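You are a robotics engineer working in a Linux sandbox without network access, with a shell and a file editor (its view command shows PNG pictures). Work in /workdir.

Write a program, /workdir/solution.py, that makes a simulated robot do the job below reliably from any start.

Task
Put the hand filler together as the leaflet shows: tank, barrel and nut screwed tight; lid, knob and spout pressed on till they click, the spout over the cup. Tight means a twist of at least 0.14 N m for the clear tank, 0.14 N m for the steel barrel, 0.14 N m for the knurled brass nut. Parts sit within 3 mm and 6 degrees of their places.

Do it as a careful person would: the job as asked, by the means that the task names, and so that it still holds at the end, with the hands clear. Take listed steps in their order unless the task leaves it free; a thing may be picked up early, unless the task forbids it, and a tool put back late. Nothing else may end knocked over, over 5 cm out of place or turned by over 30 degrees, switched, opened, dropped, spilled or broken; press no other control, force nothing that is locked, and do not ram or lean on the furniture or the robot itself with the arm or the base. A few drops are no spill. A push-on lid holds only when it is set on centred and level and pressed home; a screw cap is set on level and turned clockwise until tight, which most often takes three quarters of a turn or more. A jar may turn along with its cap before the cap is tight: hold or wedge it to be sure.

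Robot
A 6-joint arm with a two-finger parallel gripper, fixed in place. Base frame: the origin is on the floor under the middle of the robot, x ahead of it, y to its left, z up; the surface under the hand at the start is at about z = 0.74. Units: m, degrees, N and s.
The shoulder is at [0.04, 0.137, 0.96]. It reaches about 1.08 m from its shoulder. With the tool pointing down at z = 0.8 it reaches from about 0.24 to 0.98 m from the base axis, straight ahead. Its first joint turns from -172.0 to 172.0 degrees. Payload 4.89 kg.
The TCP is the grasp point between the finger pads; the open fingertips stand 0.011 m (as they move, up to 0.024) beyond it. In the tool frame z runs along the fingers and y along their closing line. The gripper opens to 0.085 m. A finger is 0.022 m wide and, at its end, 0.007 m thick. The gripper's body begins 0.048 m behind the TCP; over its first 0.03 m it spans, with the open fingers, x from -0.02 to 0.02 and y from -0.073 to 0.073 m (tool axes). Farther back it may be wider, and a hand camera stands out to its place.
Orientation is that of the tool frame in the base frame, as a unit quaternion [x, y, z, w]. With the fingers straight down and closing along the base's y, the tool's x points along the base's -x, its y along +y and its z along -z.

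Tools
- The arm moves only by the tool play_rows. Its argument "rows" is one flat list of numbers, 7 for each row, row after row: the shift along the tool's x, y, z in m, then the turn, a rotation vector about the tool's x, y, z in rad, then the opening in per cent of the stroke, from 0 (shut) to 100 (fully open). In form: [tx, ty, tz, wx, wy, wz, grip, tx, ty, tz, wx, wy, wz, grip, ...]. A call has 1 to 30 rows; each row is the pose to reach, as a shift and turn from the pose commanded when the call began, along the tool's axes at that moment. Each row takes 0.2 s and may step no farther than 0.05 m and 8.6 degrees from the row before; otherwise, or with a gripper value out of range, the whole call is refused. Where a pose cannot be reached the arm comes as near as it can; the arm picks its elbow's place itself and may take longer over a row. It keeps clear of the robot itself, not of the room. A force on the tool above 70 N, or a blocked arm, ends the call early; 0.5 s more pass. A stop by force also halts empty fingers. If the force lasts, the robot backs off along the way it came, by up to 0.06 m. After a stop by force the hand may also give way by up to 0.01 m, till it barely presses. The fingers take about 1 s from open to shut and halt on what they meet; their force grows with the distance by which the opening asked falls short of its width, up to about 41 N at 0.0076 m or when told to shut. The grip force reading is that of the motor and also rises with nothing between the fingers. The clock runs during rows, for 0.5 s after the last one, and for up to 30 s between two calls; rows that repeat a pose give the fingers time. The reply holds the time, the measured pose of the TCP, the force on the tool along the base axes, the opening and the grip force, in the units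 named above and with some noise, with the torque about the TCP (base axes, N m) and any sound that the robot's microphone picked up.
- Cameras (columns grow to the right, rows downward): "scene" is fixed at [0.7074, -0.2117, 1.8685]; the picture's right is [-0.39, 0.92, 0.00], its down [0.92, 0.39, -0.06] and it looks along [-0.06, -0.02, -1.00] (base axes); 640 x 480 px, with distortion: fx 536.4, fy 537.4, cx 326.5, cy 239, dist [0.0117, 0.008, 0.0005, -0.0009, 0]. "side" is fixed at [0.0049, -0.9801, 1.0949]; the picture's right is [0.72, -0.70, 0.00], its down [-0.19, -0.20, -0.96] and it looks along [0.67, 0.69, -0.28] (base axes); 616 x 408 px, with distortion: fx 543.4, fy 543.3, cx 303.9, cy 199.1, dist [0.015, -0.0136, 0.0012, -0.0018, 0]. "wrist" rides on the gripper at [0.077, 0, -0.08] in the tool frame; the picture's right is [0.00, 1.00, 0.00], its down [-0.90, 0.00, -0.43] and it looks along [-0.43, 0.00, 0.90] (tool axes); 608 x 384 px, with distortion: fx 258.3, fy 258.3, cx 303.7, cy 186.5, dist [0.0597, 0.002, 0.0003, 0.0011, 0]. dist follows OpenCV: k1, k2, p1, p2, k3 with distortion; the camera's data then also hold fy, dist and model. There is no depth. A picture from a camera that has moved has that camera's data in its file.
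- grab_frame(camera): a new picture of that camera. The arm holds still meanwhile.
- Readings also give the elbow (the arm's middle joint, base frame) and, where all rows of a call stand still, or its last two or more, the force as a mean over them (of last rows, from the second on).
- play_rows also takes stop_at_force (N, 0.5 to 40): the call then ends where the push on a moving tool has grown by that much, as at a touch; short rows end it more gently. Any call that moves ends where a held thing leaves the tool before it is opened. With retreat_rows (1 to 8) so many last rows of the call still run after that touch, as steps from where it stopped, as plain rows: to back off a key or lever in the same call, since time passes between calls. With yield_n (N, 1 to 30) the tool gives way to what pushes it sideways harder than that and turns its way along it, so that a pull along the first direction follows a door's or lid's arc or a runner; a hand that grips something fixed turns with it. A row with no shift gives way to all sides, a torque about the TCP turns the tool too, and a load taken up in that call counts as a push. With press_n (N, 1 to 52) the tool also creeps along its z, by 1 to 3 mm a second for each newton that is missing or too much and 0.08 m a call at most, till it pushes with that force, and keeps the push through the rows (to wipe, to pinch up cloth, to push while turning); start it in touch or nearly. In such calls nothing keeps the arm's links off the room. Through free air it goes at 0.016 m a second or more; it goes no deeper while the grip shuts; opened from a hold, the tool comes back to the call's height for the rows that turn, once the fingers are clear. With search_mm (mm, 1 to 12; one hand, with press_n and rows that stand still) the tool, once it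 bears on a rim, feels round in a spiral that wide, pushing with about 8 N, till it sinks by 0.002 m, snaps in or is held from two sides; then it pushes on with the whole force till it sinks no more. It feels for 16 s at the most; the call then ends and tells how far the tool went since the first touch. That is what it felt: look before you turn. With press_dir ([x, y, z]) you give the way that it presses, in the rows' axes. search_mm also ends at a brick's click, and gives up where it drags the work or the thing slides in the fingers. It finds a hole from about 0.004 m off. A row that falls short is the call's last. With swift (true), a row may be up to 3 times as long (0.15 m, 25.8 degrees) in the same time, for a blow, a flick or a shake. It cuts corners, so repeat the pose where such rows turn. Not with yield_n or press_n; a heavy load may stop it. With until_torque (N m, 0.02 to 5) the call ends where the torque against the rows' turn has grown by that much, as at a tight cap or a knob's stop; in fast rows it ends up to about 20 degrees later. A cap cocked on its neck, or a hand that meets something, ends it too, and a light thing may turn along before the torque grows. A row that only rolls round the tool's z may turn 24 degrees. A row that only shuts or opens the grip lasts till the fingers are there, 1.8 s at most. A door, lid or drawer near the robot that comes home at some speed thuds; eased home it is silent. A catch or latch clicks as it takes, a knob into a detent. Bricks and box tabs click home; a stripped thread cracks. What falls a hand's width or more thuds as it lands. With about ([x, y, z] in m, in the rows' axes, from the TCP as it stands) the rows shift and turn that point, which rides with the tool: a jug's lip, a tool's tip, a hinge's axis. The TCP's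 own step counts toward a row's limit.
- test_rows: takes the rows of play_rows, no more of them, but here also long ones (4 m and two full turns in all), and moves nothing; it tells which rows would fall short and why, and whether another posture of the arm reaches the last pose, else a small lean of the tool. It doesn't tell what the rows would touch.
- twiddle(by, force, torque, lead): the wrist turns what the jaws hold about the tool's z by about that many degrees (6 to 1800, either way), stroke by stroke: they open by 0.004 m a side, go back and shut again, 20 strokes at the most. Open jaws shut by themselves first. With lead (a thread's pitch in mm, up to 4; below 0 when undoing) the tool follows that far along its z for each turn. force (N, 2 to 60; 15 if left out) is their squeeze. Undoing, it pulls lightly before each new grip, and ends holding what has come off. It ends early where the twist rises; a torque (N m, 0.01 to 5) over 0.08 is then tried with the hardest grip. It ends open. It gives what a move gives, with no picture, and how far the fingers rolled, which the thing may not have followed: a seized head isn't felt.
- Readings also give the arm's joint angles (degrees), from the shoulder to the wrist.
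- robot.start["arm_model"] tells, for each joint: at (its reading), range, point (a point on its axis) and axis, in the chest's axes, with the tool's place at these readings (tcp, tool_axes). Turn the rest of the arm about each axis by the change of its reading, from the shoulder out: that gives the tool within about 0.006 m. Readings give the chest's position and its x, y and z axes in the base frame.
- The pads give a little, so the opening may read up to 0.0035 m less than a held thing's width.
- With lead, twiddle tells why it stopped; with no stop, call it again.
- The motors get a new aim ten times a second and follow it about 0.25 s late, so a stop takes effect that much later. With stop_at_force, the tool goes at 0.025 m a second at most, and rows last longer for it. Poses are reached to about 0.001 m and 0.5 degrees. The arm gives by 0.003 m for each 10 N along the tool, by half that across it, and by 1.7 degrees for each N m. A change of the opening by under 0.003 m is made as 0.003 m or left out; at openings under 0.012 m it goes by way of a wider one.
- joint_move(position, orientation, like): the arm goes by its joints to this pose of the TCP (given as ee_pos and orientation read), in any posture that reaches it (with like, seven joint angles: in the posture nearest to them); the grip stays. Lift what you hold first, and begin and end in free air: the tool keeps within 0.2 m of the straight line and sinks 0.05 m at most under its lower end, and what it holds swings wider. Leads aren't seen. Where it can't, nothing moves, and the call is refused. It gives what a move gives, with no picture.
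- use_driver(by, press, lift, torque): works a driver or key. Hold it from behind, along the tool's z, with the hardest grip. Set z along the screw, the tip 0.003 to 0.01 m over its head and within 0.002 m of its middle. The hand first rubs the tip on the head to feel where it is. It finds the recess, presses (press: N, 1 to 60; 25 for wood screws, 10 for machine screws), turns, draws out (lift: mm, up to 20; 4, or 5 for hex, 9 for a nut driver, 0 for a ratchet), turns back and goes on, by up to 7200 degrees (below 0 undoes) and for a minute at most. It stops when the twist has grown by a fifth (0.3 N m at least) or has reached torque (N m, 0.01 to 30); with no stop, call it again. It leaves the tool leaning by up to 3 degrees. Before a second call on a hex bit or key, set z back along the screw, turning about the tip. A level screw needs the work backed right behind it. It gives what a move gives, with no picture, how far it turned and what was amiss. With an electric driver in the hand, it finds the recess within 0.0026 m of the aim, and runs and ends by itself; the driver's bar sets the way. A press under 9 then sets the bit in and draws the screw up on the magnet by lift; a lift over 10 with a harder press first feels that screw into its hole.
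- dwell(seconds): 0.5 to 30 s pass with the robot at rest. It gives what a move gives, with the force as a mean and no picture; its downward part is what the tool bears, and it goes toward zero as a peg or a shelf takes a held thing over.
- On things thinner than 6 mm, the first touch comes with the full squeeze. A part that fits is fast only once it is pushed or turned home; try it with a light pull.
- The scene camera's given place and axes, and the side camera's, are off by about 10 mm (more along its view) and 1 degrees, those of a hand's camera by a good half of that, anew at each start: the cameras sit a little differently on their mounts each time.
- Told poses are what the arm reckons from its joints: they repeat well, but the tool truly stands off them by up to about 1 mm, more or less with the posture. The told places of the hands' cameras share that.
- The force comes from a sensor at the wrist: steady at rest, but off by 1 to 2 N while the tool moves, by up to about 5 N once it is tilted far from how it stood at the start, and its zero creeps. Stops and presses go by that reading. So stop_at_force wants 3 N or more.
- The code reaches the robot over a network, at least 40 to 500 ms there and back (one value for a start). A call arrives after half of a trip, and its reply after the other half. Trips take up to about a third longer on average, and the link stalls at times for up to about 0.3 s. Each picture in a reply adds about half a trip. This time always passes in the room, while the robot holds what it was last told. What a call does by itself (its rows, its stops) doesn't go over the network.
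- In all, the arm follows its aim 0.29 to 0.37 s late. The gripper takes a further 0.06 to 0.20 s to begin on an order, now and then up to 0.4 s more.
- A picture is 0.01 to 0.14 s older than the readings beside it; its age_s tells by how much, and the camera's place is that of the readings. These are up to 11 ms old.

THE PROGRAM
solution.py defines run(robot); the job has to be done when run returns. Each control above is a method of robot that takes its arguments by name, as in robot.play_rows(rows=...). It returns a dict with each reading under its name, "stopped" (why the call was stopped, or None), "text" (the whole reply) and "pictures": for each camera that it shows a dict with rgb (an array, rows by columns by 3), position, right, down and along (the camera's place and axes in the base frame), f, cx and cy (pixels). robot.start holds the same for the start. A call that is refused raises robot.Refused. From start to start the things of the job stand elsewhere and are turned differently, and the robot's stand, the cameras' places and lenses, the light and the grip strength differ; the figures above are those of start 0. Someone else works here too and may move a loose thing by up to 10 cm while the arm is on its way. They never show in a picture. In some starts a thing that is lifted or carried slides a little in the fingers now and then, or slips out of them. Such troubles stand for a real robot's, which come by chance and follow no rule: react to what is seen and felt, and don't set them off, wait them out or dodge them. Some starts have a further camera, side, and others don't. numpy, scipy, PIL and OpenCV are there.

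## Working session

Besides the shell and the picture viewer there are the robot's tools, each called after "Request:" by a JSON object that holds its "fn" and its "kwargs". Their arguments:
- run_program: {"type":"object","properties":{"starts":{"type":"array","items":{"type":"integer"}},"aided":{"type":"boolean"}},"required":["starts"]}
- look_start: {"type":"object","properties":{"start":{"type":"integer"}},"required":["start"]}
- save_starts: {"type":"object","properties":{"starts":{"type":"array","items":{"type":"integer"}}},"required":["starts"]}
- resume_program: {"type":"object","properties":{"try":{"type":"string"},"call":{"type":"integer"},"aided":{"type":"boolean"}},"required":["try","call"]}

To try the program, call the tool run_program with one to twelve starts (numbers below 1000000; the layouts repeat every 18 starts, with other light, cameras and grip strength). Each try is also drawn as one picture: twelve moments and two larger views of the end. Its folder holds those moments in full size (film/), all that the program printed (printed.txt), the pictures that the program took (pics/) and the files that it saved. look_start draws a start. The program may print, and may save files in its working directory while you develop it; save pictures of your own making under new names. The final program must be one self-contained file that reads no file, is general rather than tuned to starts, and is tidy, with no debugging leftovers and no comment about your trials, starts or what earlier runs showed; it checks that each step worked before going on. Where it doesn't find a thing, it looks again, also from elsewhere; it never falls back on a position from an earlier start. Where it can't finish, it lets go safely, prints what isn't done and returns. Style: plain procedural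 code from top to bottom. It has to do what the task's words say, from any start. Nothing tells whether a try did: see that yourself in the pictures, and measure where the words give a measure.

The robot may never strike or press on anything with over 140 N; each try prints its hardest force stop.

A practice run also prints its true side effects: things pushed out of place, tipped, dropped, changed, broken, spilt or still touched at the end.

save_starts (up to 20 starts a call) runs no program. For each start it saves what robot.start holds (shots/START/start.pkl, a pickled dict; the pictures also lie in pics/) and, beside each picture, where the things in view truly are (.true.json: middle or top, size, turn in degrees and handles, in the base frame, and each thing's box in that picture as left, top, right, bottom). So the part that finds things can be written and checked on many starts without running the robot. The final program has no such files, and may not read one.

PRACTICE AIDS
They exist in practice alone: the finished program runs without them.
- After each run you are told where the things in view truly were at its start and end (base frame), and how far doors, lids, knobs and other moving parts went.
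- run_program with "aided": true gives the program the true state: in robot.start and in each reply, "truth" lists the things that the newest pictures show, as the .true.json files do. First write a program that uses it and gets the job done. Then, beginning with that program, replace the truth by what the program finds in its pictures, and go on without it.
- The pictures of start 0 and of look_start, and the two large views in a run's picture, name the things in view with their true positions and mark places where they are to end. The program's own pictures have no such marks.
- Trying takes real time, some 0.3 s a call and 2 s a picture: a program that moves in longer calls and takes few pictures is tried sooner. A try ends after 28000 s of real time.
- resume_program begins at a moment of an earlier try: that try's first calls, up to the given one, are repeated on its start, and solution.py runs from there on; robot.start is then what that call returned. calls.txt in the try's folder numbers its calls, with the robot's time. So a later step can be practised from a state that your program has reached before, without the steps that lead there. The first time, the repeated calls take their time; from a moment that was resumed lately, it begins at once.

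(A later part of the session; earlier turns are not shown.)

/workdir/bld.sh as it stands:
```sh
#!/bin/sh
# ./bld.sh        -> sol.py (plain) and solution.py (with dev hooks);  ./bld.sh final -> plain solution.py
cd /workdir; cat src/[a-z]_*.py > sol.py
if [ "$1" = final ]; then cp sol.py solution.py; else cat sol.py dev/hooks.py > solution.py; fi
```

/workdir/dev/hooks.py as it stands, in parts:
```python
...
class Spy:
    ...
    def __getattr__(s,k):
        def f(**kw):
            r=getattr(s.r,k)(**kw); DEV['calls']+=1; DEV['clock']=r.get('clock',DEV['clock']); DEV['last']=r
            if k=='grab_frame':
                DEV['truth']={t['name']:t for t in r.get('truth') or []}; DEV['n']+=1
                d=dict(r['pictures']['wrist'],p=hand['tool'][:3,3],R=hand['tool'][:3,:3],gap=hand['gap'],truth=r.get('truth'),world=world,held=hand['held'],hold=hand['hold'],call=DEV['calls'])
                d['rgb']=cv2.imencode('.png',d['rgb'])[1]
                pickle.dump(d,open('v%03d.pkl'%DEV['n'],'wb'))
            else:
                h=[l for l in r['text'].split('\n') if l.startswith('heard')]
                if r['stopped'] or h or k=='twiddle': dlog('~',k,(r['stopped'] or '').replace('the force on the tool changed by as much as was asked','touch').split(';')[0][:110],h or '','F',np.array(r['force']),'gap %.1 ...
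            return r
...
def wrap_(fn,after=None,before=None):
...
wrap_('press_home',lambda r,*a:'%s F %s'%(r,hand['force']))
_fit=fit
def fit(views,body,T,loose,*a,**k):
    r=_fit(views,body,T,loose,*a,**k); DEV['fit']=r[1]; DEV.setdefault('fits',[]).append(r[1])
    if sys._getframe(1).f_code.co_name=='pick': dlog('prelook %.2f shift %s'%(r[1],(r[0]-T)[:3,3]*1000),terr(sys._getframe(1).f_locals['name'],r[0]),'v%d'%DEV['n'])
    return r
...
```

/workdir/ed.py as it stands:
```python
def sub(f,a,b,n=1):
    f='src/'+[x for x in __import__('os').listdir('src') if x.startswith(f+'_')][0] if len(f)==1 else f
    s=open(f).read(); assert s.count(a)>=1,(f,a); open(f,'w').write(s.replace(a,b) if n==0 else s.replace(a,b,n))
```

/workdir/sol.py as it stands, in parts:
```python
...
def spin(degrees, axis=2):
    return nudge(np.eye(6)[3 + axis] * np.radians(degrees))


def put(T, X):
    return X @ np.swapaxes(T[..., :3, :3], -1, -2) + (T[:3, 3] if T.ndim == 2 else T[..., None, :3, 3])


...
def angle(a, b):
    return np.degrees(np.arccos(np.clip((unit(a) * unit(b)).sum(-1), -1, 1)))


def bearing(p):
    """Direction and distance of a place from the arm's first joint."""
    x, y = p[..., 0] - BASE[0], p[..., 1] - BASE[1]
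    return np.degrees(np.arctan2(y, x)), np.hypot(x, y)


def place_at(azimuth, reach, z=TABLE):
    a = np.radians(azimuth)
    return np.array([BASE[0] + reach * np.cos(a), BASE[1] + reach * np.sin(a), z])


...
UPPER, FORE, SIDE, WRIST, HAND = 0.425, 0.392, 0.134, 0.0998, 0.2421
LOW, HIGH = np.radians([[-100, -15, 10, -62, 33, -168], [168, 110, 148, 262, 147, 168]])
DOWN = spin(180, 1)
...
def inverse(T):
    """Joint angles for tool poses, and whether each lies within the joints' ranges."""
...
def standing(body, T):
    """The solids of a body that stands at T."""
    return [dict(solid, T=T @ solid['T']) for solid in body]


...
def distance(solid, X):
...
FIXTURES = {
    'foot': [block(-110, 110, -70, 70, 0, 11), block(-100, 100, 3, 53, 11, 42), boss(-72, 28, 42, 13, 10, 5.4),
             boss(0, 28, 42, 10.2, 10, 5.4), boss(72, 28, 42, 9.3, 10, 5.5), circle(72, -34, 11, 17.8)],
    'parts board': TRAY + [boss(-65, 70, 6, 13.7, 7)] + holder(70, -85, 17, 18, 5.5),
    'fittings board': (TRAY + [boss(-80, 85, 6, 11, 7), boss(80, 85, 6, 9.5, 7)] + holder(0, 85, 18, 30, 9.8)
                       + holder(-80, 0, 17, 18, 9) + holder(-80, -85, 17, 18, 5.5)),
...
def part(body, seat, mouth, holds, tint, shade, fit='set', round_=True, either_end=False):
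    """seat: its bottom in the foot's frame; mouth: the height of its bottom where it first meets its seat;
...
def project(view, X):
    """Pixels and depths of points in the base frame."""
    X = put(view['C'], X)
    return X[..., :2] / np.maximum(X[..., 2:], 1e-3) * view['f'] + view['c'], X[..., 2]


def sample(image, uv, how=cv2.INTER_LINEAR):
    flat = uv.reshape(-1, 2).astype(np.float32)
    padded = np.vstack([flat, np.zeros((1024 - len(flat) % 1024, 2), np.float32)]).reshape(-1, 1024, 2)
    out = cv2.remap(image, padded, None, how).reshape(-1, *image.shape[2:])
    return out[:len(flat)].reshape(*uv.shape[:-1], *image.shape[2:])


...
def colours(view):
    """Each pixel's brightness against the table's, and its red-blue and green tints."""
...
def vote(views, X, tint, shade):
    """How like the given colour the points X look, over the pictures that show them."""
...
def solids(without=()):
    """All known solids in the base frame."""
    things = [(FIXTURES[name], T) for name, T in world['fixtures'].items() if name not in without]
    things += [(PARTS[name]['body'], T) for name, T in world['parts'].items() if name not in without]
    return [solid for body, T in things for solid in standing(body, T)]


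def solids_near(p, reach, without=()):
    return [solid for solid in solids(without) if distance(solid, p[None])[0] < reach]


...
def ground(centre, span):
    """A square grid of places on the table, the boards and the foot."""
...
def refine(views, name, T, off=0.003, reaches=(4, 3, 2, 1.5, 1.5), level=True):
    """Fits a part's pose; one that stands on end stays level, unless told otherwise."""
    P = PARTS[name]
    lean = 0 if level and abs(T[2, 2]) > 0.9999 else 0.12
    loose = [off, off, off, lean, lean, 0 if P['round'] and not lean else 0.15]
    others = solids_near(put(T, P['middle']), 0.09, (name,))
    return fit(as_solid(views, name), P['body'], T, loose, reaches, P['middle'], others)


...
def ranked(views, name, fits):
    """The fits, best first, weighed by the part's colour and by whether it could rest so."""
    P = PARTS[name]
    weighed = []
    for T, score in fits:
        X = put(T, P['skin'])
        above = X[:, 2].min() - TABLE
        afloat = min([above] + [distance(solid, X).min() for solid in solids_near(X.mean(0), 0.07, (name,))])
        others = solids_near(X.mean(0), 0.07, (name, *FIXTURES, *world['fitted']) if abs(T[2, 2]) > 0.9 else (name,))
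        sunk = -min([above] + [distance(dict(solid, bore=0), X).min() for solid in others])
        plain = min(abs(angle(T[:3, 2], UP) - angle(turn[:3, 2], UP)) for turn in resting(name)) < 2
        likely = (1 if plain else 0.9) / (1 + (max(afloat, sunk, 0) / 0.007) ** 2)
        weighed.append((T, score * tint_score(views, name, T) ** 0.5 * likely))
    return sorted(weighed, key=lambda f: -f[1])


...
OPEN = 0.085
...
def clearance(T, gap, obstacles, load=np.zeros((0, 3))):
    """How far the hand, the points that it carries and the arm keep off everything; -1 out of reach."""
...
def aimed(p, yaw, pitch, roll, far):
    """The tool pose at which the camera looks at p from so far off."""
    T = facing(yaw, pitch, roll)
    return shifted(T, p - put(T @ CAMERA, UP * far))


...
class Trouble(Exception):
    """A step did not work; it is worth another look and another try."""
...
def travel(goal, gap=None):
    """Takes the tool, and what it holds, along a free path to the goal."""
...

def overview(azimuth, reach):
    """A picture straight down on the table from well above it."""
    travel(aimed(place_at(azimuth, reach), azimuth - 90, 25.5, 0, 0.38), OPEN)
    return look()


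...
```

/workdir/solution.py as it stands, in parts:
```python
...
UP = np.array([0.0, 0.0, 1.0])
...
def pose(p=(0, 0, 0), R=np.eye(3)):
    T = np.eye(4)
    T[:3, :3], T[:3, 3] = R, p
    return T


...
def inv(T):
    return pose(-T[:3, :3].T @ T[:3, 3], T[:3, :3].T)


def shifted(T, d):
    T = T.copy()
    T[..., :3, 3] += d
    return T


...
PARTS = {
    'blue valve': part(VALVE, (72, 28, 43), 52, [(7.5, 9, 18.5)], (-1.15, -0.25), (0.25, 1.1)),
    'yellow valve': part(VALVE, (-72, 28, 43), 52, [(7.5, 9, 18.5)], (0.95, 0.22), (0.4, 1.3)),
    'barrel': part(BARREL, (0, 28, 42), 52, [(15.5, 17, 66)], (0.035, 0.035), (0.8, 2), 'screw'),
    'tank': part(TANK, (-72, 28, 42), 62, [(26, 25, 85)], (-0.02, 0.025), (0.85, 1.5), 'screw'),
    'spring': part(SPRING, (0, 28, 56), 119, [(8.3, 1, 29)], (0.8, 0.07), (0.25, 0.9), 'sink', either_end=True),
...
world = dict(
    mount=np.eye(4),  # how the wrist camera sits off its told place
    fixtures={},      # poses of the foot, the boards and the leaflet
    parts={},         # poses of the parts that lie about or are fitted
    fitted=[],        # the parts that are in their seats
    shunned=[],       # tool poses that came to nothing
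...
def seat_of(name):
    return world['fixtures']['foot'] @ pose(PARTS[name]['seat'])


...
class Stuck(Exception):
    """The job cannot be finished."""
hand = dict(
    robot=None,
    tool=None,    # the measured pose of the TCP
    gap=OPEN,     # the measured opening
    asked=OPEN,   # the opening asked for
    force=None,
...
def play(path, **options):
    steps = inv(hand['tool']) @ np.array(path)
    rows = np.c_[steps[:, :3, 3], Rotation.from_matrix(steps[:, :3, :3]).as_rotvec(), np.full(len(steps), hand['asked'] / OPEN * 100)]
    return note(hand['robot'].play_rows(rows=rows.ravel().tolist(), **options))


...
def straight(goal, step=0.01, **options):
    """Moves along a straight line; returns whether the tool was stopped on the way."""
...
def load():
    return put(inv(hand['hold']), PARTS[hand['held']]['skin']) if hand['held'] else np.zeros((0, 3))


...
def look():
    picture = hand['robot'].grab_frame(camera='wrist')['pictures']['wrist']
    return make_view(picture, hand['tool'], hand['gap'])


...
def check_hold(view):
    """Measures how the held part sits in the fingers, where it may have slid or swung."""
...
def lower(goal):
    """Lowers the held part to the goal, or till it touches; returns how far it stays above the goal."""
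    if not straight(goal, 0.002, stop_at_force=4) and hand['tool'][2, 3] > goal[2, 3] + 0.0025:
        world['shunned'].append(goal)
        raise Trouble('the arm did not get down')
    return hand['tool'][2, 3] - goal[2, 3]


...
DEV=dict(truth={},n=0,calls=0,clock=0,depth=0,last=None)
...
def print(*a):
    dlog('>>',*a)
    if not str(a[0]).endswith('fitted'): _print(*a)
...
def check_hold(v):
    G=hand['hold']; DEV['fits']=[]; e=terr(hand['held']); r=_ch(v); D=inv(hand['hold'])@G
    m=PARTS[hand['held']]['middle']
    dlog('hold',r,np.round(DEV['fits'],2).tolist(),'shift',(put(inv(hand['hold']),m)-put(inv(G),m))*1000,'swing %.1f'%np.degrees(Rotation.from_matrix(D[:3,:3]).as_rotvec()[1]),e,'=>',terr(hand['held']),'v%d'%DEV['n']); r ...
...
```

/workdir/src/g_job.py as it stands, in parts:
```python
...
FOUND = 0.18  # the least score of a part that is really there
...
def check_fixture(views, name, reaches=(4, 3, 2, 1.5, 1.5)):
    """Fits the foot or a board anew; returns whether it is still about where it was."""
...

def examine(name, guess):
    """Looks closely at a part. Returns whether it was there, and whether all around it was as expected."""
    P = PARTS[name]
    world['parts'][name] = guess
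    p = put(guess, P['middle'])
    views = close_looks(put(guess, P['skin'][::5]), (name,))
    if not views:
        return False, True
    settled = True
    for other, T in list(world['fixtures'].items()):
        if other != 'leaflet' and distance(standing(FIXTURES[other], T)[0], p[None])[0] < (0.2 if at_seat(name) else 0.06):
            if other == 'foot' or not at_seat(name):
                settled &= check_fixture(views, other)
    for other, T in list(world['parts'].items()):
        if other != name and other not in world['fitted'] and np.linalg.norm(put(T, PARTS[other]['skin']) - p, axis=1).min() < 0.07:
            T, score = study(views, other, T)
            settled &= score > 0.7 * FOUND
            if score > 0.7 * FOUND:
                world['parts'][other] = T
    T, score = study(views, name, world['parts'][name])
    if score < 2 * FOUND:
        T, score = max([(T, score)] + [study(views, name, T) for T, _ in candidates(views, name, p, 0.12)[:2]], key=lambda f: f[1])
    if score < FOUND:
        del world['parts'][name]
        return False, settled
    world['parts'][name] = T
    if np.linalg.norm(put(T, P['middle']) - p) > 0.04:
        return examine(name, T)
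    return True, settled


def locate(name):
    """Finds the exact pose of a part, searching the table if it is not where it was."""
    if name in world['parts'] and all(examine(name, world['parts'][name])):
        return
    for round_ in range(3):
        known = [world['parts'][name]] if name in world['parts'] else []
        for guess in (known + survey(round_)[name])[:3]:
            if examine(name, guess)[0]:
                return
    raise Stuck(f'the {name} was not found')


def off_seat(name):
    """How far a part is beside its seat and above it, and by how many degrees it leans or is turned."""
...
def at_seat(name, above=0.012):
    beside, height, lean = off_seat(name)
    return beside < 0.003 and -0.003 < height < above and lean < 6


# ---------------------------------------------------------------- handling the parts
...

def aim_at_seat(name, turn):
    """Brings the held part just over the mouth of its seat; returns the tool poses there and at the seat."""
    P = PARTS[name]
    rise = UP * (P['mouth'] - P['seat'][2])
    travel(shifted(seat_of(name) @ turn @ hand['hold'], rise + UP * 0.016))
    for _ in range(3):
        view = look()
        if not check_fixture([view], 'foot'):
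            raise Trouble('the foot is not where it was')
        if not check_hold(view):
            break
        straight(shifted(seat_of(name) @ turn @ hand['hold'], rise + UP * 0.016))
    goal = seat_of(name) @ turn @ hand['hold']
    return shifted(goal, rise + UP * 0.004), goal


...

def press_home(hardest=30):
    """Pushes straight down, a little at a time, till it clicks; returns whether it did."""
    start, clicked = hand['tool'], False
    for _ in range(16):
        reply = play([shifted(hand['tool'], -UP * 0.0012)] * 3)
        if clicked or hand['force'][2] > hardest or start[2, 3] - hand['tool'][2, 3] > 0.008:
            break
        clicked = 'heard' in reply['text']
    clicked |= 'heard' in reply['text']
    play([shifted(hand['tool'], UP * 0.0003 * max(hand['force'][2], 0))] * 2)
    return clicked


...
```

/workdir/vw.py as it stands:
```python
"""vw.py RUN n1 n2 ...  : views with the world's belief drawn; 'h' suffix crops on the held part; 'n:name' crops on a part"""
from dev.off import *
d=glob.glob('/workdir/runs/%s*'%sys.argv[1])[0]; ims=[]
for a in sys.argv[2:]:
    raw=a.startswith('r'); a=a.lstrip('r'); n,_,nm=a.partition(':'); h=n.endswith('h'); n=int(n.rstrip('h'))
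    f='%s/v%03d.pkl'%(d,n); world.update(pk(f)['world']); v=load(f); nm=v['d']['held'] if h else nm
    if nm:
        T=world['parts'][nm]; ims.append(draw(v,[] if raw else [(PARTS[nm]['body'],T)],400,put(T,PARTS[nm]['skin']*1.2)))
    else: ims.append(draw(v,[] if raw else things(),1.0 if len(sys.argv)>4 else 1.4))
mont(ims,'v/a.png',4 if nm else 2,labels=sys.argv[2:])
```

```bash
cd /workdir && cat > res.py <<'E'
"""res.py RUNPREFIX vN [extra.py] : solution.py that resumes just after picture N of that run; prints the call number"""
import sys,glob,pickle,base64,os
d=glob.glob('/workdir/runs/%s*'%sys.argv[1])[0]; v=pickle.load(open('%s/v%03d.pkl'%(d,int(sys.argv[2])),'rb'))
os.system('./bld.sh')
st=base64.b64encode(pickle.dumps({k:v[k] for k in ('world','held','hold','gap','call')})).decode()
open('solution.py','a').write('''
import base64
def get_bearings(start):
    st=pickle.loads(base64.b64decode(%r)); world.update(st['world']); DEV['calls']=st['call']
    hand.update(held=st['held'],hold=st['hold'],width=st['gap'],asked=0 if st['held'] else st['gap'])
    note(hand['robot'].dwell(seconds=0.5)); extra()
def extra(): pass
_fp=fit_part
def fit_part(n):
    if n not in world['fitted']: _fp(n)
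_note=note
def note(r): return _note(r) if 'ee_pos' in r else r
'''%st+(open(sys.argv[3]).read() if len(sys.argv)>3 else ''))
print(os.path.basename(d),'call',v['call'],'fitted',v['world']['fitted'],'held',v['held'])
E
cat > x.py <<'E'
def extra():
    P=PARTS['tank']; name='tank'
    A=world['parts']['tank']=hand['tool']@inv(hand['hold'])
    goal=seat_of(name)@pose(R=(inv(seat_of(name))@A)[:3,:3])@hand['hold']
    for aside in (0,0.0035,-0.005):
        g=shifted(goal,np.array([aside,0,0]))
        straight(shifted(g,UP*0.026)); l=lower(g); z=hand['tool'][:3,3]
        r=play([hand['tool']]*10,press_n=8,search_mm=6,press_dir=list(hand['tool'][:3,:3].T@-UP))
        print('aside',aside,'left %.1f'%(l*1000),'->',(hand['tool'][:3,3]-goal[:3,3])*1000,r['stopped'],'F',hand['force'],[k for k in r if k not in ('truth',)][-8:],r['clock']); print(r['text'].split('\nclock')[0][:400])
        straight(shifted(hand['tool'],UP*0.02),0.003); check_hold(look())
    raise Stuck('test')
def recover(): pass
E
python res.py 022_start10 47 x.py; python vw.py 022_start10 r59 r60
```

```text
022_start10 call 154 fitted ['blue valve', 'yellow valve', 'barrel'] held tank
```

Request:
{"fn": "resume_program", "kwargs": {"try": "022_start10", "call": 154, "aided": true}}

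```text
start 10: the program ran to its end; ended at 508 s after 19 calls; force stops 0; side effects: none; picture: runs/023_start10/film.png
truly, at the start (base frame, m): filler foot middle [0.584, -0.194, 0.766], turned 5.0 degrees; yellow valve middle [0.516, 0.084, 0.755], turned -40.0 degrees; blue valve middle [0.507, -0.572, 0.755], turned -2.0 degrees; green strainer middle [0.739, 0.085, 0.776], turned 16.0 degrees; brass spring middle [0.756, -0.61, 0.765], turned -58.0 degrees; piston middle [0.724, -0.479, 0.789], turned -92.0 degrees; red stop ring middle [0.64, -0.62, 0.746], turned -48.0 degrees; orange drip cup middle [0.649, 0.008, 0.764], turned -126.0 degrees; clear tank middle [0.715, 0.156, 0.788], turned -94.0 degrees; black tank lid middle [0.588, 0.105, 0.759], turned -62.0 degrees; steel barrel middle [0.741, -0.434, 0.763], turned -176.0 degrees; knurled brass nut middle [0.474, -0.372, 0.748], turned -153.0 degrees; black palm knob middle [0.562, -0.52, 0.757], turned 113.0 degrees; white spout middle [0.695, -0.558, 0.768], turned -92.0 degrees; filler fittings board middle [0.639, -0.475, 0.755], turned -92.0 degrees
truly, at the end (base frame, m): filler foot middle [0.554, -0.191, 0.766], turned 7.0 degrees; yellow valve middle [0.48, -0.172, 0.792], turned -55.0 degrees; blue valve middle [0.623, -0.154, 0.792], turned 34.0 degrees; green strainer middle [0.739, 0.085, 0.776], turned 16.0 degrees; brass spring middle [0.756, -0.61, 0.765], turned -58.0 degrees; piston middle [0.724, -0.479, 0.789], turned -92.0 degrees; red stop ring middle [0.64, -0.62, 0.746], turned -48.0 degrees; orange drip cup middle [0.649, 0.008, 0.764], turned -126.0 degrees; clear tank middle [0.48, -0.172, 0.832], turned -149.0 degrees; black tank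 lid middle [0.588, 0.105, 0.759], turned -62.0 degrees; steel barrel middle [0.551, -0.163, 0.821], turned -69.0 degrees; knurled brass nut middle [0.474, -0.372, 0.748], turned -153.0 degrees; black palm knob middle [0.562, -0.52, 0.757], turned 113.0 degrees; white spout middle [0.695, -0.558, 0.768], turned -92.0 degrees; filler parts board middle [0.641, 0.095, 0.749], turned -94.0 degrees; filler fittings board middle [0.639, -0.475, 0.755], turned -92.0 degrees
aside 0 left 9.9 -> [ 0.3 -0.1  9.8] stopped in row 10: it sank and bears again, or is held from two sides; the commanded pose is now the measured one F [ 1.2 -0.1  0.3] ['joint angles', 'elbow', "joints allow a turn about the tool's z of", 'the tool went since the first touch', 'chest position', 'chest axes', 'stopped in row 10', 'pictures'] 465.4
clock: 465.4
ee_pos: [0.5106, -0.1725, 0.8718]
orientation: [0.338, 0.941, -0.001, 0.005]
force: [1.2, -0.1, 0.3]
mean force: [-0.92, -0.77, 6.54]
wrist_torque: [0.02, -0.12, 0.05]
finger_gap: 0.0512
grasp_force: 28.1
joint angles: [-37.1, 9.9, 0.0, 122.8, 133.2, 89.9, 2.4]
elbow: [0.123, -0.039, 1.3789]
joints allow a turn about the tool's z of: [170.0, -170.0]
the tool went since the first touch
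aside 0.0035 left 9.8 -> [ 1.  -0.3  9.8] stopped in row 10: it sank and bears again, or is held from two sides; the commanded pose is now the measured one F [ 1.7 -0.6  0. ] ['joint angles', 'elbow', "joints allow a turn about the tool's z of", 'the tool went since the first touch', 'chest position', 'chest axes', 'stopped in row 10', 'pictures'] 476.8
clock: 476.8
ee_pos: [0.5113, -0.1727, 0.8718]
orientation: [0.346, 0.938, -0.004, 0.006]
force: [1.7, -0.6, 0.0]
mean force: [-3.06, -0.64, 6.2]
wrist_torque: [0.13, 0.09, -0.01]
finger_gap: 0.0512
grasp_force: 28.3
joint angles: [-36.9, 9.9, 0.0, 122.8, 133.5, 90.2, 3.5]
elbow: [0.1231, -0.039, 1.3788]
joints allow a turn about the tool's z of: [170.0, -170.0]
the tool went since the first touch
aside -0.005 left 22.7 -> [-8.7 -1.7 16.5] None F [-6.8 -1.   2.8] ['grasp_force', 'joint angles', 'elbow', "joints allow a turn about the tool's z of", 'the tool went since the first touch', 'chest position', 'chest axes', 'pictures'] 499.6
clock: 499.6
ee_pos: [0.5016, -0.1741, 0.8785]
orientation: [0.371, 0.929, -0.006, 0.003]
force: [-6.8, -1.0, 2.8]
mean force: [-1.18, -0.69, 5.17]
wrist_torque: [0.0, 0.18, 0.01]
finger_gap: 0.0506
grasp_force: 25.9
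joint angles: [-37.6, 8.3, 0.0, 123.4, 132.3, 90.5, 5.9]
elbow: [0.1132, -0.0322, 1.3809]
joints allow a turn about the tool's z of: [170.0, -180.0]
the tool went since the first touc
Stopped: test. Not done: tank, spring, strainer, piston, lid, nut, ring, knob, cup, spout
END calls 173 clock 507.5 cpu 2 fitted 3
```

View /workdir/v/a.png

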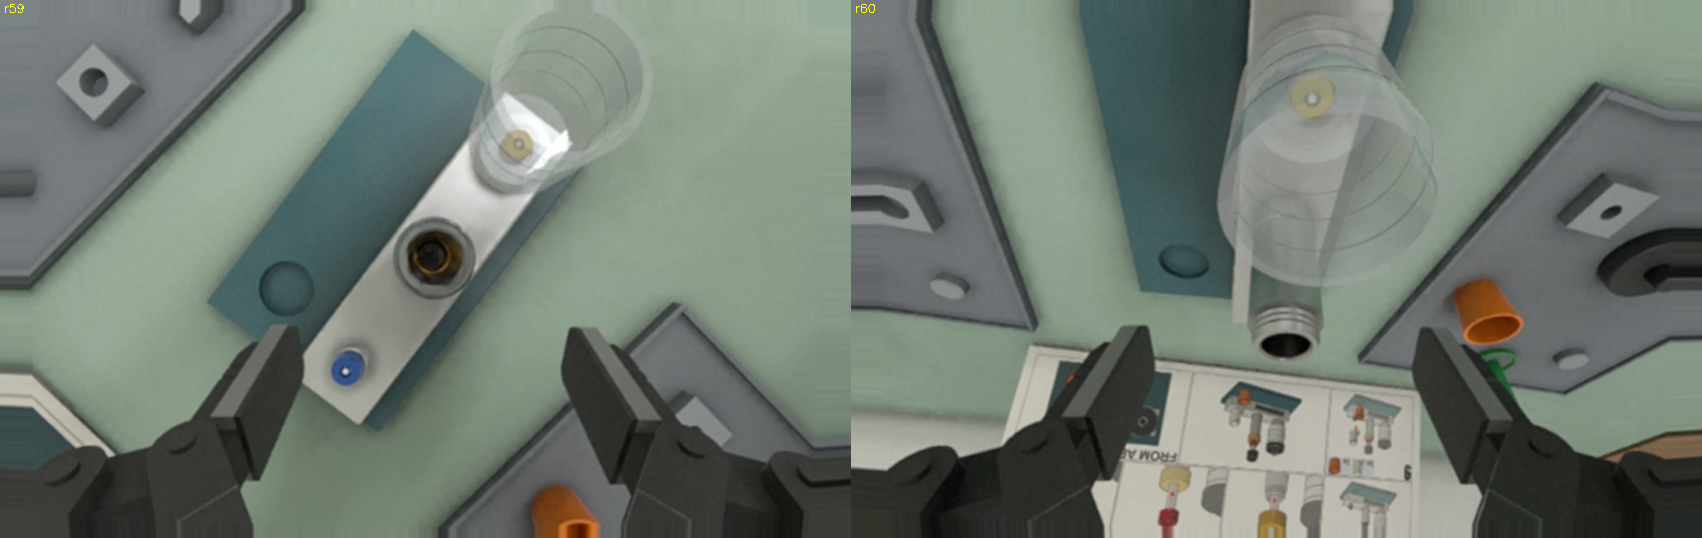

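```bash
cd /workdir && grep -v -E "^(ee_pos|orient|force|mean|wrist|finger|grasp|joint|elbow)" runs/023_start10/log.txt | cut -c1-200; tail -22 runs/023_start10/calls.txt | tr '\n' ';'; python - <<'E'
from dev.off import *
for f in sorted(glob.glob('runs/023_start10/v*.pkl')):
    d=pk(f); print([(t['name'],t['centre'],t['tilt']) for t in d['truth'] if t['name'] in ('filler foot','clear tank')],d['p'])
E
```

```text
 157   460  ~ play_rows stopped in row 10: touch  F [ 0.2 -1.1 -0.4] gap 51.2 
 157   460  lower -> left 9.9 F [ 0.2 -1.1 -0.4] 
 158   465  ~ play_rows stopped in row 10: it sank and bears again, or is held from two sides  F [ 1.2 -0.1  0.3] gap 51.2 
 158   465  >> aside 0 left 9.9 -> [ 0.3 -0.1  9.8] stopped in row 10: it sank and bears again, or is held from two sides; the commanded pose is now the measured one F [ 1.2 -0.1  0.3] ['joint angles'
 158   465  >> clock: 465.4
the tool went since the first touch
 160   468  hold False [0.2, 0.26, 0.22, 0.23, 0.2] shift [-0. -0. -0.] swing -0.0 err [ 0.8 -0.5  2.5] lean 0/0 => err [ 0.8 -0.5  2.5] lean 0/0 v1
 162   472  ~ play_rows stopped in row 10: touch  F [-7.9 -3.7 -0.7] gap 51.2 
 162   472  lower -> left 9.8 F [-7.9 -3.7 -0.7] 
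 163   477  ~ play_rows stopped in row 10: it sank and bears again, or is held from two sides  F [ 1.7 -0.6  0. ] gap 51.2 
 163   477  >> aside 0.0035 left 9.8 -> [ 1.  -0.3  9.8] stopped in row 10: it sank and bears again, or is held from two sides; the commanded pose is now the measured one F [ 1.7 -0.6  0. ] ['joint an
 163   477  >> clock: 476.8
the tool went since the first touch
 165   479  hold False [0.09, 0.25, 0.23, 0.2, 0.14] shift [-0.  0. -0.] swing -0.0 err [ 2.  -1.4  6.7] lean 1/1 => err [ 2.  -1.4  6.7] lean 1/1 v2
 167   482  ~ play_rows stopped in row 3: touch  F [-10.9  -2.3 -15.8] gap 50.6 
 167   482  lower -> left 22.7 F [-10.9  -2.3 -15.8] 
 168   500  >> aside -0.005 left 22.7 -> [-8.7 -1.7 16.5] None F [-6.8 -1.   2.8] ['grasp_force', 'joint angles', 'elbow', "joints allow a turn about the tool's z of", 'the tool went since the first t
 168   500  >> clock: 499.6
the tool went since the first touc
 170   502  hold False [0.11, 0.21, 0.21, 0.18, 0.16] shift [-0. -0.  0.] swing 0.0 err [ 2.6 -2.1 10. ] lean 1/2 => err [ 2.6 -2.1 10. ] lean 1/2 v3
 170   502  >> Stopped: test. Not done: tank, spring, strainer, piston, lid, nut, ring, knob, cup, spout
 171   504  ~ play_rows stopped in row 4: the held thing left the tool  F [ 0.  -0.8 -0.7] gap 18.2 
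 173   508  >> END calls 173 clock 507.5 cpu 2 fitted 3
152 450.2 s play_rows;153 454.2 s play_rows;154 454.3 s grab_frame;155 455.5 s dwell;156 456.9 s play_rows;157 459.5 s play_rows;158 465.4 s play_rows;159 467.8 s play_rows;160 467.9 s grab_frame;161 469.4 s play_rows;162 472.0 s play_rows;163 476.8 s play_rows;164 479.2 s play_rows;165 479.3 s grab_frame;166 480.8 s play_rows;167 482.1 s play_rows;168 499.6 s play_rows;169 502.0 s play_rows;170 502.1 s grab_frame;171 503.9 s play_rows;172 505.6 s play_rows;173 507.5 s play_rows;[('filler foot', [0.584, -0.194, 0.766], 0), ('clear tank', [0.51, -0.172, 0.852], 0)] [ 0.5106 -0.1724  0.8919]
[('filler foot', [0.582, -0.193, 0.768], 1), ('clear tank', [0.509, -0.171, 0.836], 1)] [ 0.5109 -0.1719  0.8801]
[('filler foot', [0.572, -0.193, 0.77], 2), ('clear tank', [0.5, -0.171, 0.838], 2)] [ 0.5028 -0.1726  0.8854]
```

View /workdir/runs/023_start10/film.png

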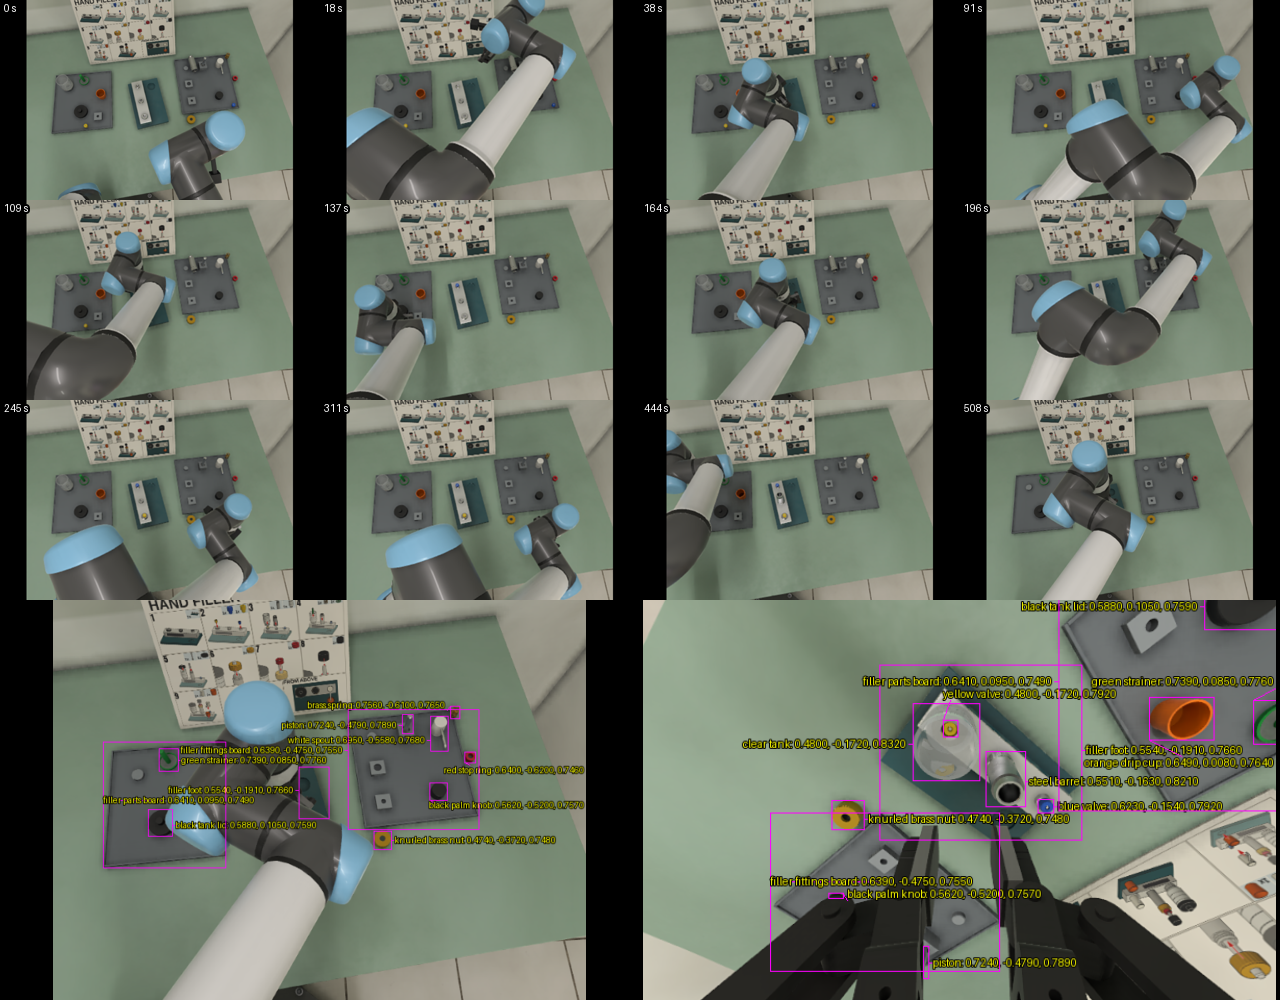

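```bash
cd /workdir && python - <<'E'
from dev.off import *
for r in (0.45,0.52,0.6,0.68,0.74,0.8):
  for az in (-75,0,110):
    T=aimed(place_at(az,r),az-90,25.5,0,0.38); q,ok=inverse(T); print(r,az,np.degrees(q).round(0),ok)
d='runs/022_start10'; world.update(pk(d+'/v059.pkl')['world']); v=load(d+'/v059.pkl')
print(angle(v['eye']-seat_of('spring')[:3,3],UP))
a=np.arange(24)*np.pi/12
for r in (0.003,0.006,0.007,0.008):
    X=put(seat_of('spring'),np.c_[r*np.cos(a),r*np.sin(a),0*a+0.03]); print(r,np.median(sample(colours(v),project(v,X)[0]),axis=0),vote([v],X,PARTS['spring']['tint'],(0.05,1)).mean())
E
```

```text
0.45 -75 [[-109.   -2.  111.   94.   69.   54.]] [False]
0.45 0 [[-34.  -2. 111.  94.  69.  54.]] [ True]
0.45 110 [[ 76.  -2. 111.  94.  69.  54.]] [ True]
0.52 -75 [[-104.    7.  102.   96.   68.   58.]] [False]
0.52 0 [[-29.   7. 102.  96.  68.  58.]] [ True]
0.52 110 [[ 81.   7. 102.  96.  68.  58.]] [ True]
0.6 -75 [[-101.   18.   89.   95.   67.   62.]] [False]
0.6 0 [[-26.  18.  89.  95.  67.  62.]] [ True]
0.6 110 [[84. 18. 89. 95. 67. 62.]] [ True]
0.68 -75 [[-98.  28.  74.  92.  67.  65.]] [ True]
0.68 0 [[-23.  28.  74.  92.  67.  65.]] [ True]
0.68 110 [[87. 28. 74. 92. 67. 65.]] [ True]
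0.74 -75 [[-96.  37.  61.  88.  66.  67.]] [ True]
0.74 0 [[-21.  37.  61.  88.  66.  67.]] [ True]
0.74 110 [[89. 37. 61. 88. 66. 67.]] [ True]
0.8 -75 [[-94.  47.  43.  81.  66.  69.]] [ True]
0.8 0 [[-19.  47.  43.  81.  66.  69.]] [ True]
0.8 110 [[91. 47. 43. 81. 66. 69.]] [ True]
1.5414840571841402
0.003 [0.1182 0.2219 0.0283] 0.2225136712728326
0.006 [0.1101 1.018  0.0372] 0.6498224309772004
0.007 [0.1379 1.1772 0.0687] 0.6452812793930341
0.008 [0.1648 1.1158 0.0742] 0.6790711983976845
```

```bash
cd /workdir && python - <<'E'
from ed import sub
sub('a',"[[-100, -15,","[[-106, -15,")
sub('f','''def overview(azimuth, reach):
    """A picture straight down on the table from well above it."""
    travel(aimed(place_at(azimuth, reach), azimuth - 90, 25.5, 0, 0.38), OPEN)
    return look()
''','''def look_down(p, far):
    """A picture straight down on a place from so far above it."""
    T = np.array([aimed(p, bearing(p)[0] + yaw, 25.5, 0, far) for yaw in (-90, -60, -30, 0, 30, 60, 90, 135, -135)])
    travel(T[np.argmax(np.minimum(clearance(T, OPEN, solids()), 0.025))], OPEN)
    return look()


def overview(azimuth, reach):
    return look_down(place_at(azimuth, reach), 0.38)
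''')
sub('g','''def examine(name, guess):
    """Looks closely at a part. Returns whether it was there, and whether all around it was as expected."""
    P = PARTS[name]
''','''def spring_inside():
    """Whether a look straight down the barrel shows the spring's top coil."""
    view = look_down(put(seat_of('barrel'), UP * PARTS['barrel']['height']), 0.14)
    check_fixture([view], 'foot')
    coil = put(seat_of('spring'), np.array([0.007 * spin(a)[:3, 0] for a in range(0, 360, 15)]) + UP * PARTS['spring']['height'])
    return vote([view], coil, PARTS['spring']['tint'], (0.05, 1.5)).mean() > 0.25


def examine(name, guess, least=FOUND):
    """Looks closely at a part. Returns whether it was there, and whether all around it was as expected."""
    P = PARTS[name]
''')
sub('g',"""    if score < FOUND:
        del world['parts'][name]
        return False, settled
    world['parts'][name] = T
    if np.linalg.norm(put(T, P['middle']) - p) > 0.04:
        return examine(name, T)
""","""    if score < least:
        del world['parts'][name]
        return False, settled
    world['parts'][name] = T
    if np.linalg.norm(put(T, P['middle']) - p) > 0.04:
        return examine(name, T, least)
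    above = put(T, P['skin'])[:, 2].min() - ground(T[:3, 3], 0)[0, 0, 2]
    if abs(T[2, 2]) > 0.999 and abs(above) < 0.003 and name != 'piston' and not at_seat(name):
        world['parts'][name] = shifted(T, -UP * (min(T[2, 3], put(T, UP * P['height'])[2]) - ground(T[:3, 3], 0)[0, 0, 2]))
""")
sub('g',"""    if name in world['parts'] and all(examine(name, world['parts'][name])):
        return
""","""    if name == 'spring' and name in world['parts'] and at_seat(name) and spring_inside():
        return
    if name in world['parts'] and all(examine(name, world['parts'][name])):
        return
""")
sub('g',"if examine(name, guess)[0]:","if examine(name, guess, FOUND * 0.8 ** round_)[0]:")
sub('g',"    if score < 2 * FOUND:","    if score < 1.3 * FOUND:")
sub('g',"""    beside, height, lean = off_seat(name)
    return beside < 0.003 and -0.003 < height < above and lean < 6
""","""    beside, height, lean = off_seat(name)
    play = 2 if name == 'piston' else 1
    return beside < 0.003 * play and -0.003 < height < above * play and lean < 6 * play
""")
s=open('src/g_job.py').read()
a=s.index('def aim_at_seat'); b=s.index('def press_home')
s=s[:a]+'''def aim_at_seat(name, target):
    """Brings the held part just over the mouth of its seat; returns the tool's pose at the target."""
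    P, in_foot = PARTS[name], inv(world['fixtures']['foot']) @ target
    rise = UP * (P['mouth'] + 0.004 - in_foot[2, 3])
    if name in ('nut', 'ring', 'knob'):
        rod = UP * PARTS['piston']['height']
        rise[:2] = (put(world['parts']['piston'], rod) - put(seat_of('piston'), rod))[:2]
    travel(shifted(target @ hand['hold'], rise + UP * 0.012))
    view = look()
    if not check_fixture([view], 'foot'):
        raise Trouble('the foot is not where it was')
    check_hold(view)
    goal = world['fixtures']['foot'] @ in_foot @ hand['hold']
    straight(shifted(goal, rise))
    return goal


def insert(name, target):
    """Lowers the held part into its seat with a light touch, and feels for the opening if it meets a rim."""
    P = PARTS[name]
    goal = aim_at_seat(name, target)
    over = hand['tool']
    allowed = dict(set=0.0025, sink=0.004, press=0.0045, screw=0.0105)[P['fit']]
    extra = 0 if P['fit'] == 'sink' else 0.003
    if lower(shifted(goal, -UP * extra)) - extra < allowed:
        return
    reply = play([hand['tool']] * 10, press_n=8, search_mm=4, press_dir=list(-hand['tool'][2, :3]))
    if 'it sank' in (reply['stopped'] or ''):
        if hand['tool'][2, 3] - goal[2, 3] > allowed:
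            lower(shifted(hand['tool'], UP * (goal[2, 3] - extra - hand['tool'][2, 3])))
        return
    caught = straight(shifted(hand['tool'], UP * (over[2, 3] + 0.012 - hand['tool'][2, 3])), 0.003, stop_at_force=8)
    if not caught:
        raise Trouble(f'the {name} did not go into its seat')


'''+s[b:]
open('src/g_job.py','w').write(s)
sub('d',"""    others = solids_near(put(T, P['middle']), 0.09, (name,))
    return fit(as""","""    others = solids_near(put(T, P['middle']), 0.09, (name, 'tank'))
    return fit(as""")
sub('d',"""        likely = (1 if plain else 0.9) / (1""","""        stray = abs(T[2, 2]) < 0.9 and min(distance(solid, X).min() for solid in standing(FIXTURES['foot'], world['fixtures']['foot'])) < 0.003
        likely = (1 if plain else 0.9) * (0.6 if stray else 1) / (1""")
sub('dev/hooks.py',"_fit=fit","wrap_('spring_inside',lambda r:r)\nwrap_('press_from_above',lambda r,n:r,lambda n:n)\n_fit=fit")
sub('dev/hooks.py',"r.get('fingers rolled','')","r.get('fingers rolled',''),r.get('the tool went since the first touch','')")
sub('dev/hooks.py',"or k=='twiddle':","or k=='twiddle' or 'search_mm' in kw:")
E
python res.py 022_start5 46; grep -n "grab_frame" runs/022_start5/calls.txt | sed -n 43,47p
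```

```text
022_start5 call 145 fitted ['blue valve', 'yellow valve', 'barrel', 'tank'] held spring
135:135 469.3 s grab_frame
137:137 474.8 s grab_frame
139:139 479.2 s grab_frame
145:145 491.6 s grab_frame
151:151 501.6 s grab_frame
```

```bash
cd /workdir && python res.py 022_start5 44
```

```text
022_start5 call 137 fitted ['blue valve', 'yellow valve', 'barrel', 'tank'] held None
```

Request:
{"fn": "resume_program", "kwargs": {"try": "022_start5", "call": 137, "aided": true}}

```text
start 5: the program ran to its end; ended at 1088 s after 242 calls; force stops 0; side effects: none; picture: runs/024_start5/film.png
truly, at the start (base frame, m): filler foot middle [0.658, -0.262, 0.766], turned 174.0 degrees; yellow valve middle [0.531, 0.112, 0.755], turned 153.0 degrees; blue valve middle [0.513, -0.52, 0.755], turned 31.0 degrees; green strainer middle [0.688, 0.013, 0.776], turned -67.0 degrees; brass spring middle [0.612, -0.526, 0.761], turned -70.0 degrees; piston middle [0.718, -0.575, 0.789], turned -90.0 degrees; red stop ring middle [0.647, -0.661, 0.752], turned -11.0 degrees; orange drip cup middle [0.612, -0.066, 0.764], turned 144.0 degrees; clear tank middle [0.701, 0.111, 0.788], turned -87.0 degrees; black tank lid middle [0.602, 0.064, 0.759], turned -72.0 degrees; steel barrel middle [0.831, -0.527, 0.756], turned 3.0 degrees; knurled brass nut middle [0.525, -0.583, 0.754], turned 83.0 degrees; black palm knob middle [0.418, -0.444, 0.751], turned 107.0 degrees; white spout middle [0.748, -0.642, 0.756], turned -81.0 degrees; filler parts board middle [0.634, 0.042, 0.749], turned -87.0 degrees; hand filler leaflet middle [0.909, -0.263, 0.873], turned -92.0 degrees
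truly, at the end (base frame, m): filler foot middle [0.658, -0.262, 0.766], turned 174.0 degrees; yellow valve middle [0.727, -0.297, 0.792], turned 123.0 degrees; blue valve middle [0.584, -0.282, 0.792], turned -10.0 degrees; green strainer middle [0.727, -0.296, 0.836], turned -84.0 degrees; brass spring middle [0.654, -0.289, 0.811], turned -46.0 degrees; piston middle [0.655, -0.289, 0.867], turned -81.0 degrees; red stop ring middle [0.656, -0.289, 0.871], turned 8.0 degrees; orange drip cup middle [0.589, -0.22, 0.765], turned 116.0 degrees; clear tank middle [0.727, -0.297, 0.825], turned 68.0 degrees; black tank lid middle [0.727, -0.297, 0.873], turned -105.0 degrees; steel barrel middle [0.655, -0.29, 0.821], turned -34.0 degrees; knurled brass nut middle [0.655, -0.29, 0.857], turned -114.0 degrees; black palm knob middle [0.655, -0.289, 0.907], turned 136.0 degrees; white spout middle [0.587, -0.257, 0.805], turned 173.0 degrees; hand filler leaflet middle [0.909, -0.263, 0.873], turned -92.0 degrees; filler parts board middle [0.634, 0.042, 0.749], turned -87.0 degrees
END calls 379 clock 1087.5 cpu 51 fitted 13
```

```bash
cd /workdir; cat > lg.sh <<'E'
#!/bin/sh
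grep -v -E "check |fit_part|prelook" runs/$1*/log.txt | sed -e 's/ lean / L/g; s/shift \[[-0. ]*\] swing -*0.0//; s/=> err.*v/v/; s/  */ /g; s/play_rows //' | cut -c1-${2:-150}
E
chmod +x lg.sh; ./lg.sh 024
```

```text
 138 476 >> blue valve: fitted
 138 476 >> yellow valve: fitted
 138 476 >> barrel: fitted
 138 476 >> tank: fitted
 142 483 study -> spring 0.38 err [ 0.2 -0.4 0.6] L1/0 v2 
 142 483 plan_fitting -> merit 7.2 slant 0 tilt 1>0 side 7.5 tipz 19.6 r 0.76 tgt L0 
 149 500 pick -> gap 17.0 F [-0.3 0. 0. ] 
 151 505 hold False [0.14, 0.29, 0.26, 0.19, 0.29] err [-0.4 -0.2 0.5] L0/3 v4
 153 510 lower -> left 0.1 F [0. 0.3 0.1] 
 157 516 spring_inside -> True 
 157 516 locate -> off seat 0.9 -0.3 0.0 
 157 516 >> spring: fitted
 162 530 study -> strainer 0.35 err [ 0.2 -0.2 -0.4] L0/0 v7 
 162 530 plan_fitting -> merit 6.7 slant 0 tilt 0>0 side 7.5 tipz 51.0 r 0.63 tgt L0 
 169 552 pick -> gap 11.5 F [-0.2 -0.3 -0.1] 
 172 559 hold False [0.23, 0.26, 0.27, 0.29, 0.3] err [-0.1 -2. 0.1] L0/1 v9
 174 562 ~ stopped in row 6: touch F [-0.5 0. 1. ] gap 11.5 
 174 562 lower -> left 60.1 F [-0.5 0. 1. ] 
 175 583 ~ F [ -6. -10.3 9.4] gap 12.1 [-0.0021, 0.0036, -0.0009]
 176 584 ~ stopped in row 3: touch F [ 0.1 -0.9 0.6] gap 12.1 
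 182 597 study -> strainer 0.35 err [ 0.7 -1.3 -0.4] L1/0 v11 
 182 597 locate -> off seat 1.0 -1.1 1.2 
 182 597 >> strainer: fitted
 186 606 study -> spout 0.56 err [-0.2 -2. 1.2] L90/90 v13 
 186 606 study -> piston 0.29 err [-0. -1.2 0.9] L1/0 v13 
 186 606 plan_fitting -> merit 14.3 slant 0 tilt 1>0 side 7.5 tipz 54.2 r 0.87 tgt L0 
 192 623 pick -> gap 12.1 F [-0.2 -0.2 -0.9] 
 195 630 hold False [0.31, 0.31, 0.34, 0.32, 0.29] err [-0.4 -1.2 1. ] L0/0 v15
 197 637 ~ stopped in row 22: touch F [-0.5 -0.1 0.8] gap 12.1 
 197 637 lower -> left 3.2 F [-0.5 -0.1 0.8] 
 204 649 study -> piston 0.30 err [-0.5 -0.6 1.6] L0/0 v17 
 204 649 locate -> off seat 0.1 1.4 0.0 
 204 649 >> piston: fitted
 208 659 study -> lid 0.43 err [ 0.7 -0.8 -0. ] L0/0 v19 
 208 659 plan_fitting -> merit 7.1 slant 0 tilt 0>0 side 7.5 tipz 15.0 r 0.55 tgt L0 
 214 669 pick -> gap 16.1 F [-0.4 0.6 -0.6] 
 217 677 hold False [0.35, 0.38, 0.32, 0.3, 0.27] err [ 1.2 -2.6 0.2] L0/0 v21
 219 681 ~ stopped in row 8: touch F [ 0.6 -1. 1.1] gap 16.1 
 219 681 lower -> left 4.0 F [ 0.6 -1. 1.1] 
 224 687 ~ ['heard: snap'] F [ 0.1 -1.2 10.7] gap 16.1 
 226 689 press_home -> True F [ 1. -2.2 4.6] 
 233 705 study -> lid 0.40 err [-0.3 -0.9 0.4] L1/0 v23 
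 233 705 locate -> off seat 0.5 0.2 0.8 
 233 705 >> lid: fitted
 237 716 study -> nut 0.56 err [-0.5 -0.9 1.3] L2/0 v25 
 237 716 plan_fitting -> merit 3.2 slant 0 tilt 2>0 side 7.5 tipz 7.5 r 0.75 tgt L0 
 243 727 pick -> gap 37.5 F [-0.1 -0.3 -1.1] 
 246 734 hold False [0.43, 0.45, 0.35, 0.29, 0.36] err [ 0.4 -0.8 0.7] L0/2 v27
 248 743 ~ stopped in row 29: touch F [-1.4 -1.2 -0.2] gap 36.9 
 248 743 lower -> left 11.5 F [-1.4 -1.2 -0.2] 
 249 816 ~ twiddle the twist at the wrist rose to the torque asked for F [-0.7 -0.2 0.1] gap 56.1 892.0 
 255 828 study -> nut 0.52 err [ 1. -0.2 0.6] L0/0 v29 
 255 828 locate -> off seat 0.6 0.5 0.0 
 255 828 >> nut: fitted
 259 840 study -> ring 0.55 err [-0.9 -1.1 1.5] L1/0 v31 
 259 840 plan_fitting -> merit 3.0 slant 0 tilt 1>0 side 7.5 tipz 4.0 r 0.88 tgt L0 
 265 850 pick -> gap 23.2 F [-0.6 -0.6 -0.6] 
 268 858 hold False [0.31, 0.32, 0.32, 0.32, 0.23] err [-0.1 -1.3 1.1] L0/0 v33
 270 865 ~ stopped in row 25: touch F [-0.4 0. 1.1] gap 23.2 
 270 865 lower -> left 4.0 F [-0.4 0. 1.1] 
 277 878 study -> ring 0.37 err [ 0. -0.7 0.9] L2/0 v35 
 277 878 locate -> off seat 1.1 0.3 1.7 
 277 878 >> ring: fitted
 281 888 study -> knob 0.49 err [ 0. -0.9 0.3] L1/0 v37 
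 281 888 plan_fitting -> merit 10.4 slant 0 tilt 1>0 side 7.5 tipz 4.4 r 0.57 tgt L0 
 287 899 pick -> gap 33.5 F [-0.5 -0.4 -1.3] 
 290 906 hold False [0.46, 0.43, 0.34, 0.47, 0.5] err [-0.1 -0.6 1. ] L0/1 v39
 292 911 ~ stopped in row 10: touch F [-0.4 -0.2 1.3] gap 33.5 
 292 911 lower -> left 4.4 F [-0.4 -0.2 1.3] 
 300 921 ~ ['heard: snap'] F [-1.2 -0.7 17.4] gap 33.5 
 302 923 press_home -> True F [-0.3 -1.8 9.2] 
 309 937 study -> knob 0.49 err [ 0.3 -1.4 0.5] L2/0 v41 
 309 937 locate -> off seat 0.4 0.7 1.7 
 309 937 >> knob: fitted
 313 948 study -> cup 0.59 err [ 0.4 -0.6 1.5] L0/0 v43 
 313 948 plan_fitting -> merit 6.9 slant 0 tilt 0>0 side 7.5 tipz 28.5 r 0.56 tgt L0 
 319 959 pick -> gap 38.7 F [-0.2 -0.4 -0.9] 
 321 962 hold False [0.39, 0.4, 0.33, 0.31, 0.22] err [ 0.9 -1.7 0.4] L0/1 v45
 323 966 ~ stopped in row 5: touch F [-0.7 0.1 0.7] gap 38.7 
 323 966 lower -> left 4.1 F [-0.7 0.1 0.7] 
 329 975 study -> cup 0.45 err [ 0.9 -1.1 1. ] L0/0 v47 
 329 975 locate -> off seat 0.3 0.9 0.0 
 329 975 >> cup: fitted
 334 990 study -> spout 0.54 err [-1.3 -1.1 2.3] L90/90 v49 
 334 990 plan_fitting -> None 
 334 990 plan_standing -> merit -19.3 slant 45 tilt 46>45 side 3.0 tipz 11.0 r 0.92 tgt L0 
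 340 1007 pick -> gap 30.1 F [ 0.6 -0.8 -1.5] 
 343 1015 hold False [0.41, 0.44, 0.4, 0.33, 0.39] err [-0. -2.7 0.5] L0/1 v51
 345 1018 ~ stopped in row 6: touch F [0.2 1.2 4.2] gap 30.1 
 345 1018 lower -> left 6.7 F [0.2 1.2 4.2] 
 351 1033 study -> spout 0.35 err [-0.2 -1.3 1.3] L1/0 v53 
 351 1033 plan_fitting -> merit 10.4 slant 0 tilt 1>0 side 7.5 tipz 21.2 r 0.54 tgt L0 
 357 1046 pick -> gap 29.1 F [-0.6 -0.4 -0.6] 
 360 1053 hold False [0.34, 0.43, 0.28, 0.37, 0.33] err [-1.1 -0.7 0.3] L0/1 v55
 362 1058 ~ stopped in row 14: touch F [-0.2 -0.9 0.7] gap 29.1 
 362 1058 lower -> left 4.6 F [-0.2 -0.9 0.7] 
 368 1066 ~ ['heard: snap'] F [-5.1 2. 14.5] gap 29.1 
 370 1068 press_home -> True F [-4.5 -0.9 5.8] 
 378 1084 study -> spout 0.33 err [-0.4 -1.4 0.3] L1/0 v57 
 378 1084 locate -> off seat 0.6 -0.1 1.4 
 378 1084 >> spout: fitted
 379 1088 >> END calls 379 clock 1087.5 cpu 51 fitted 13
```

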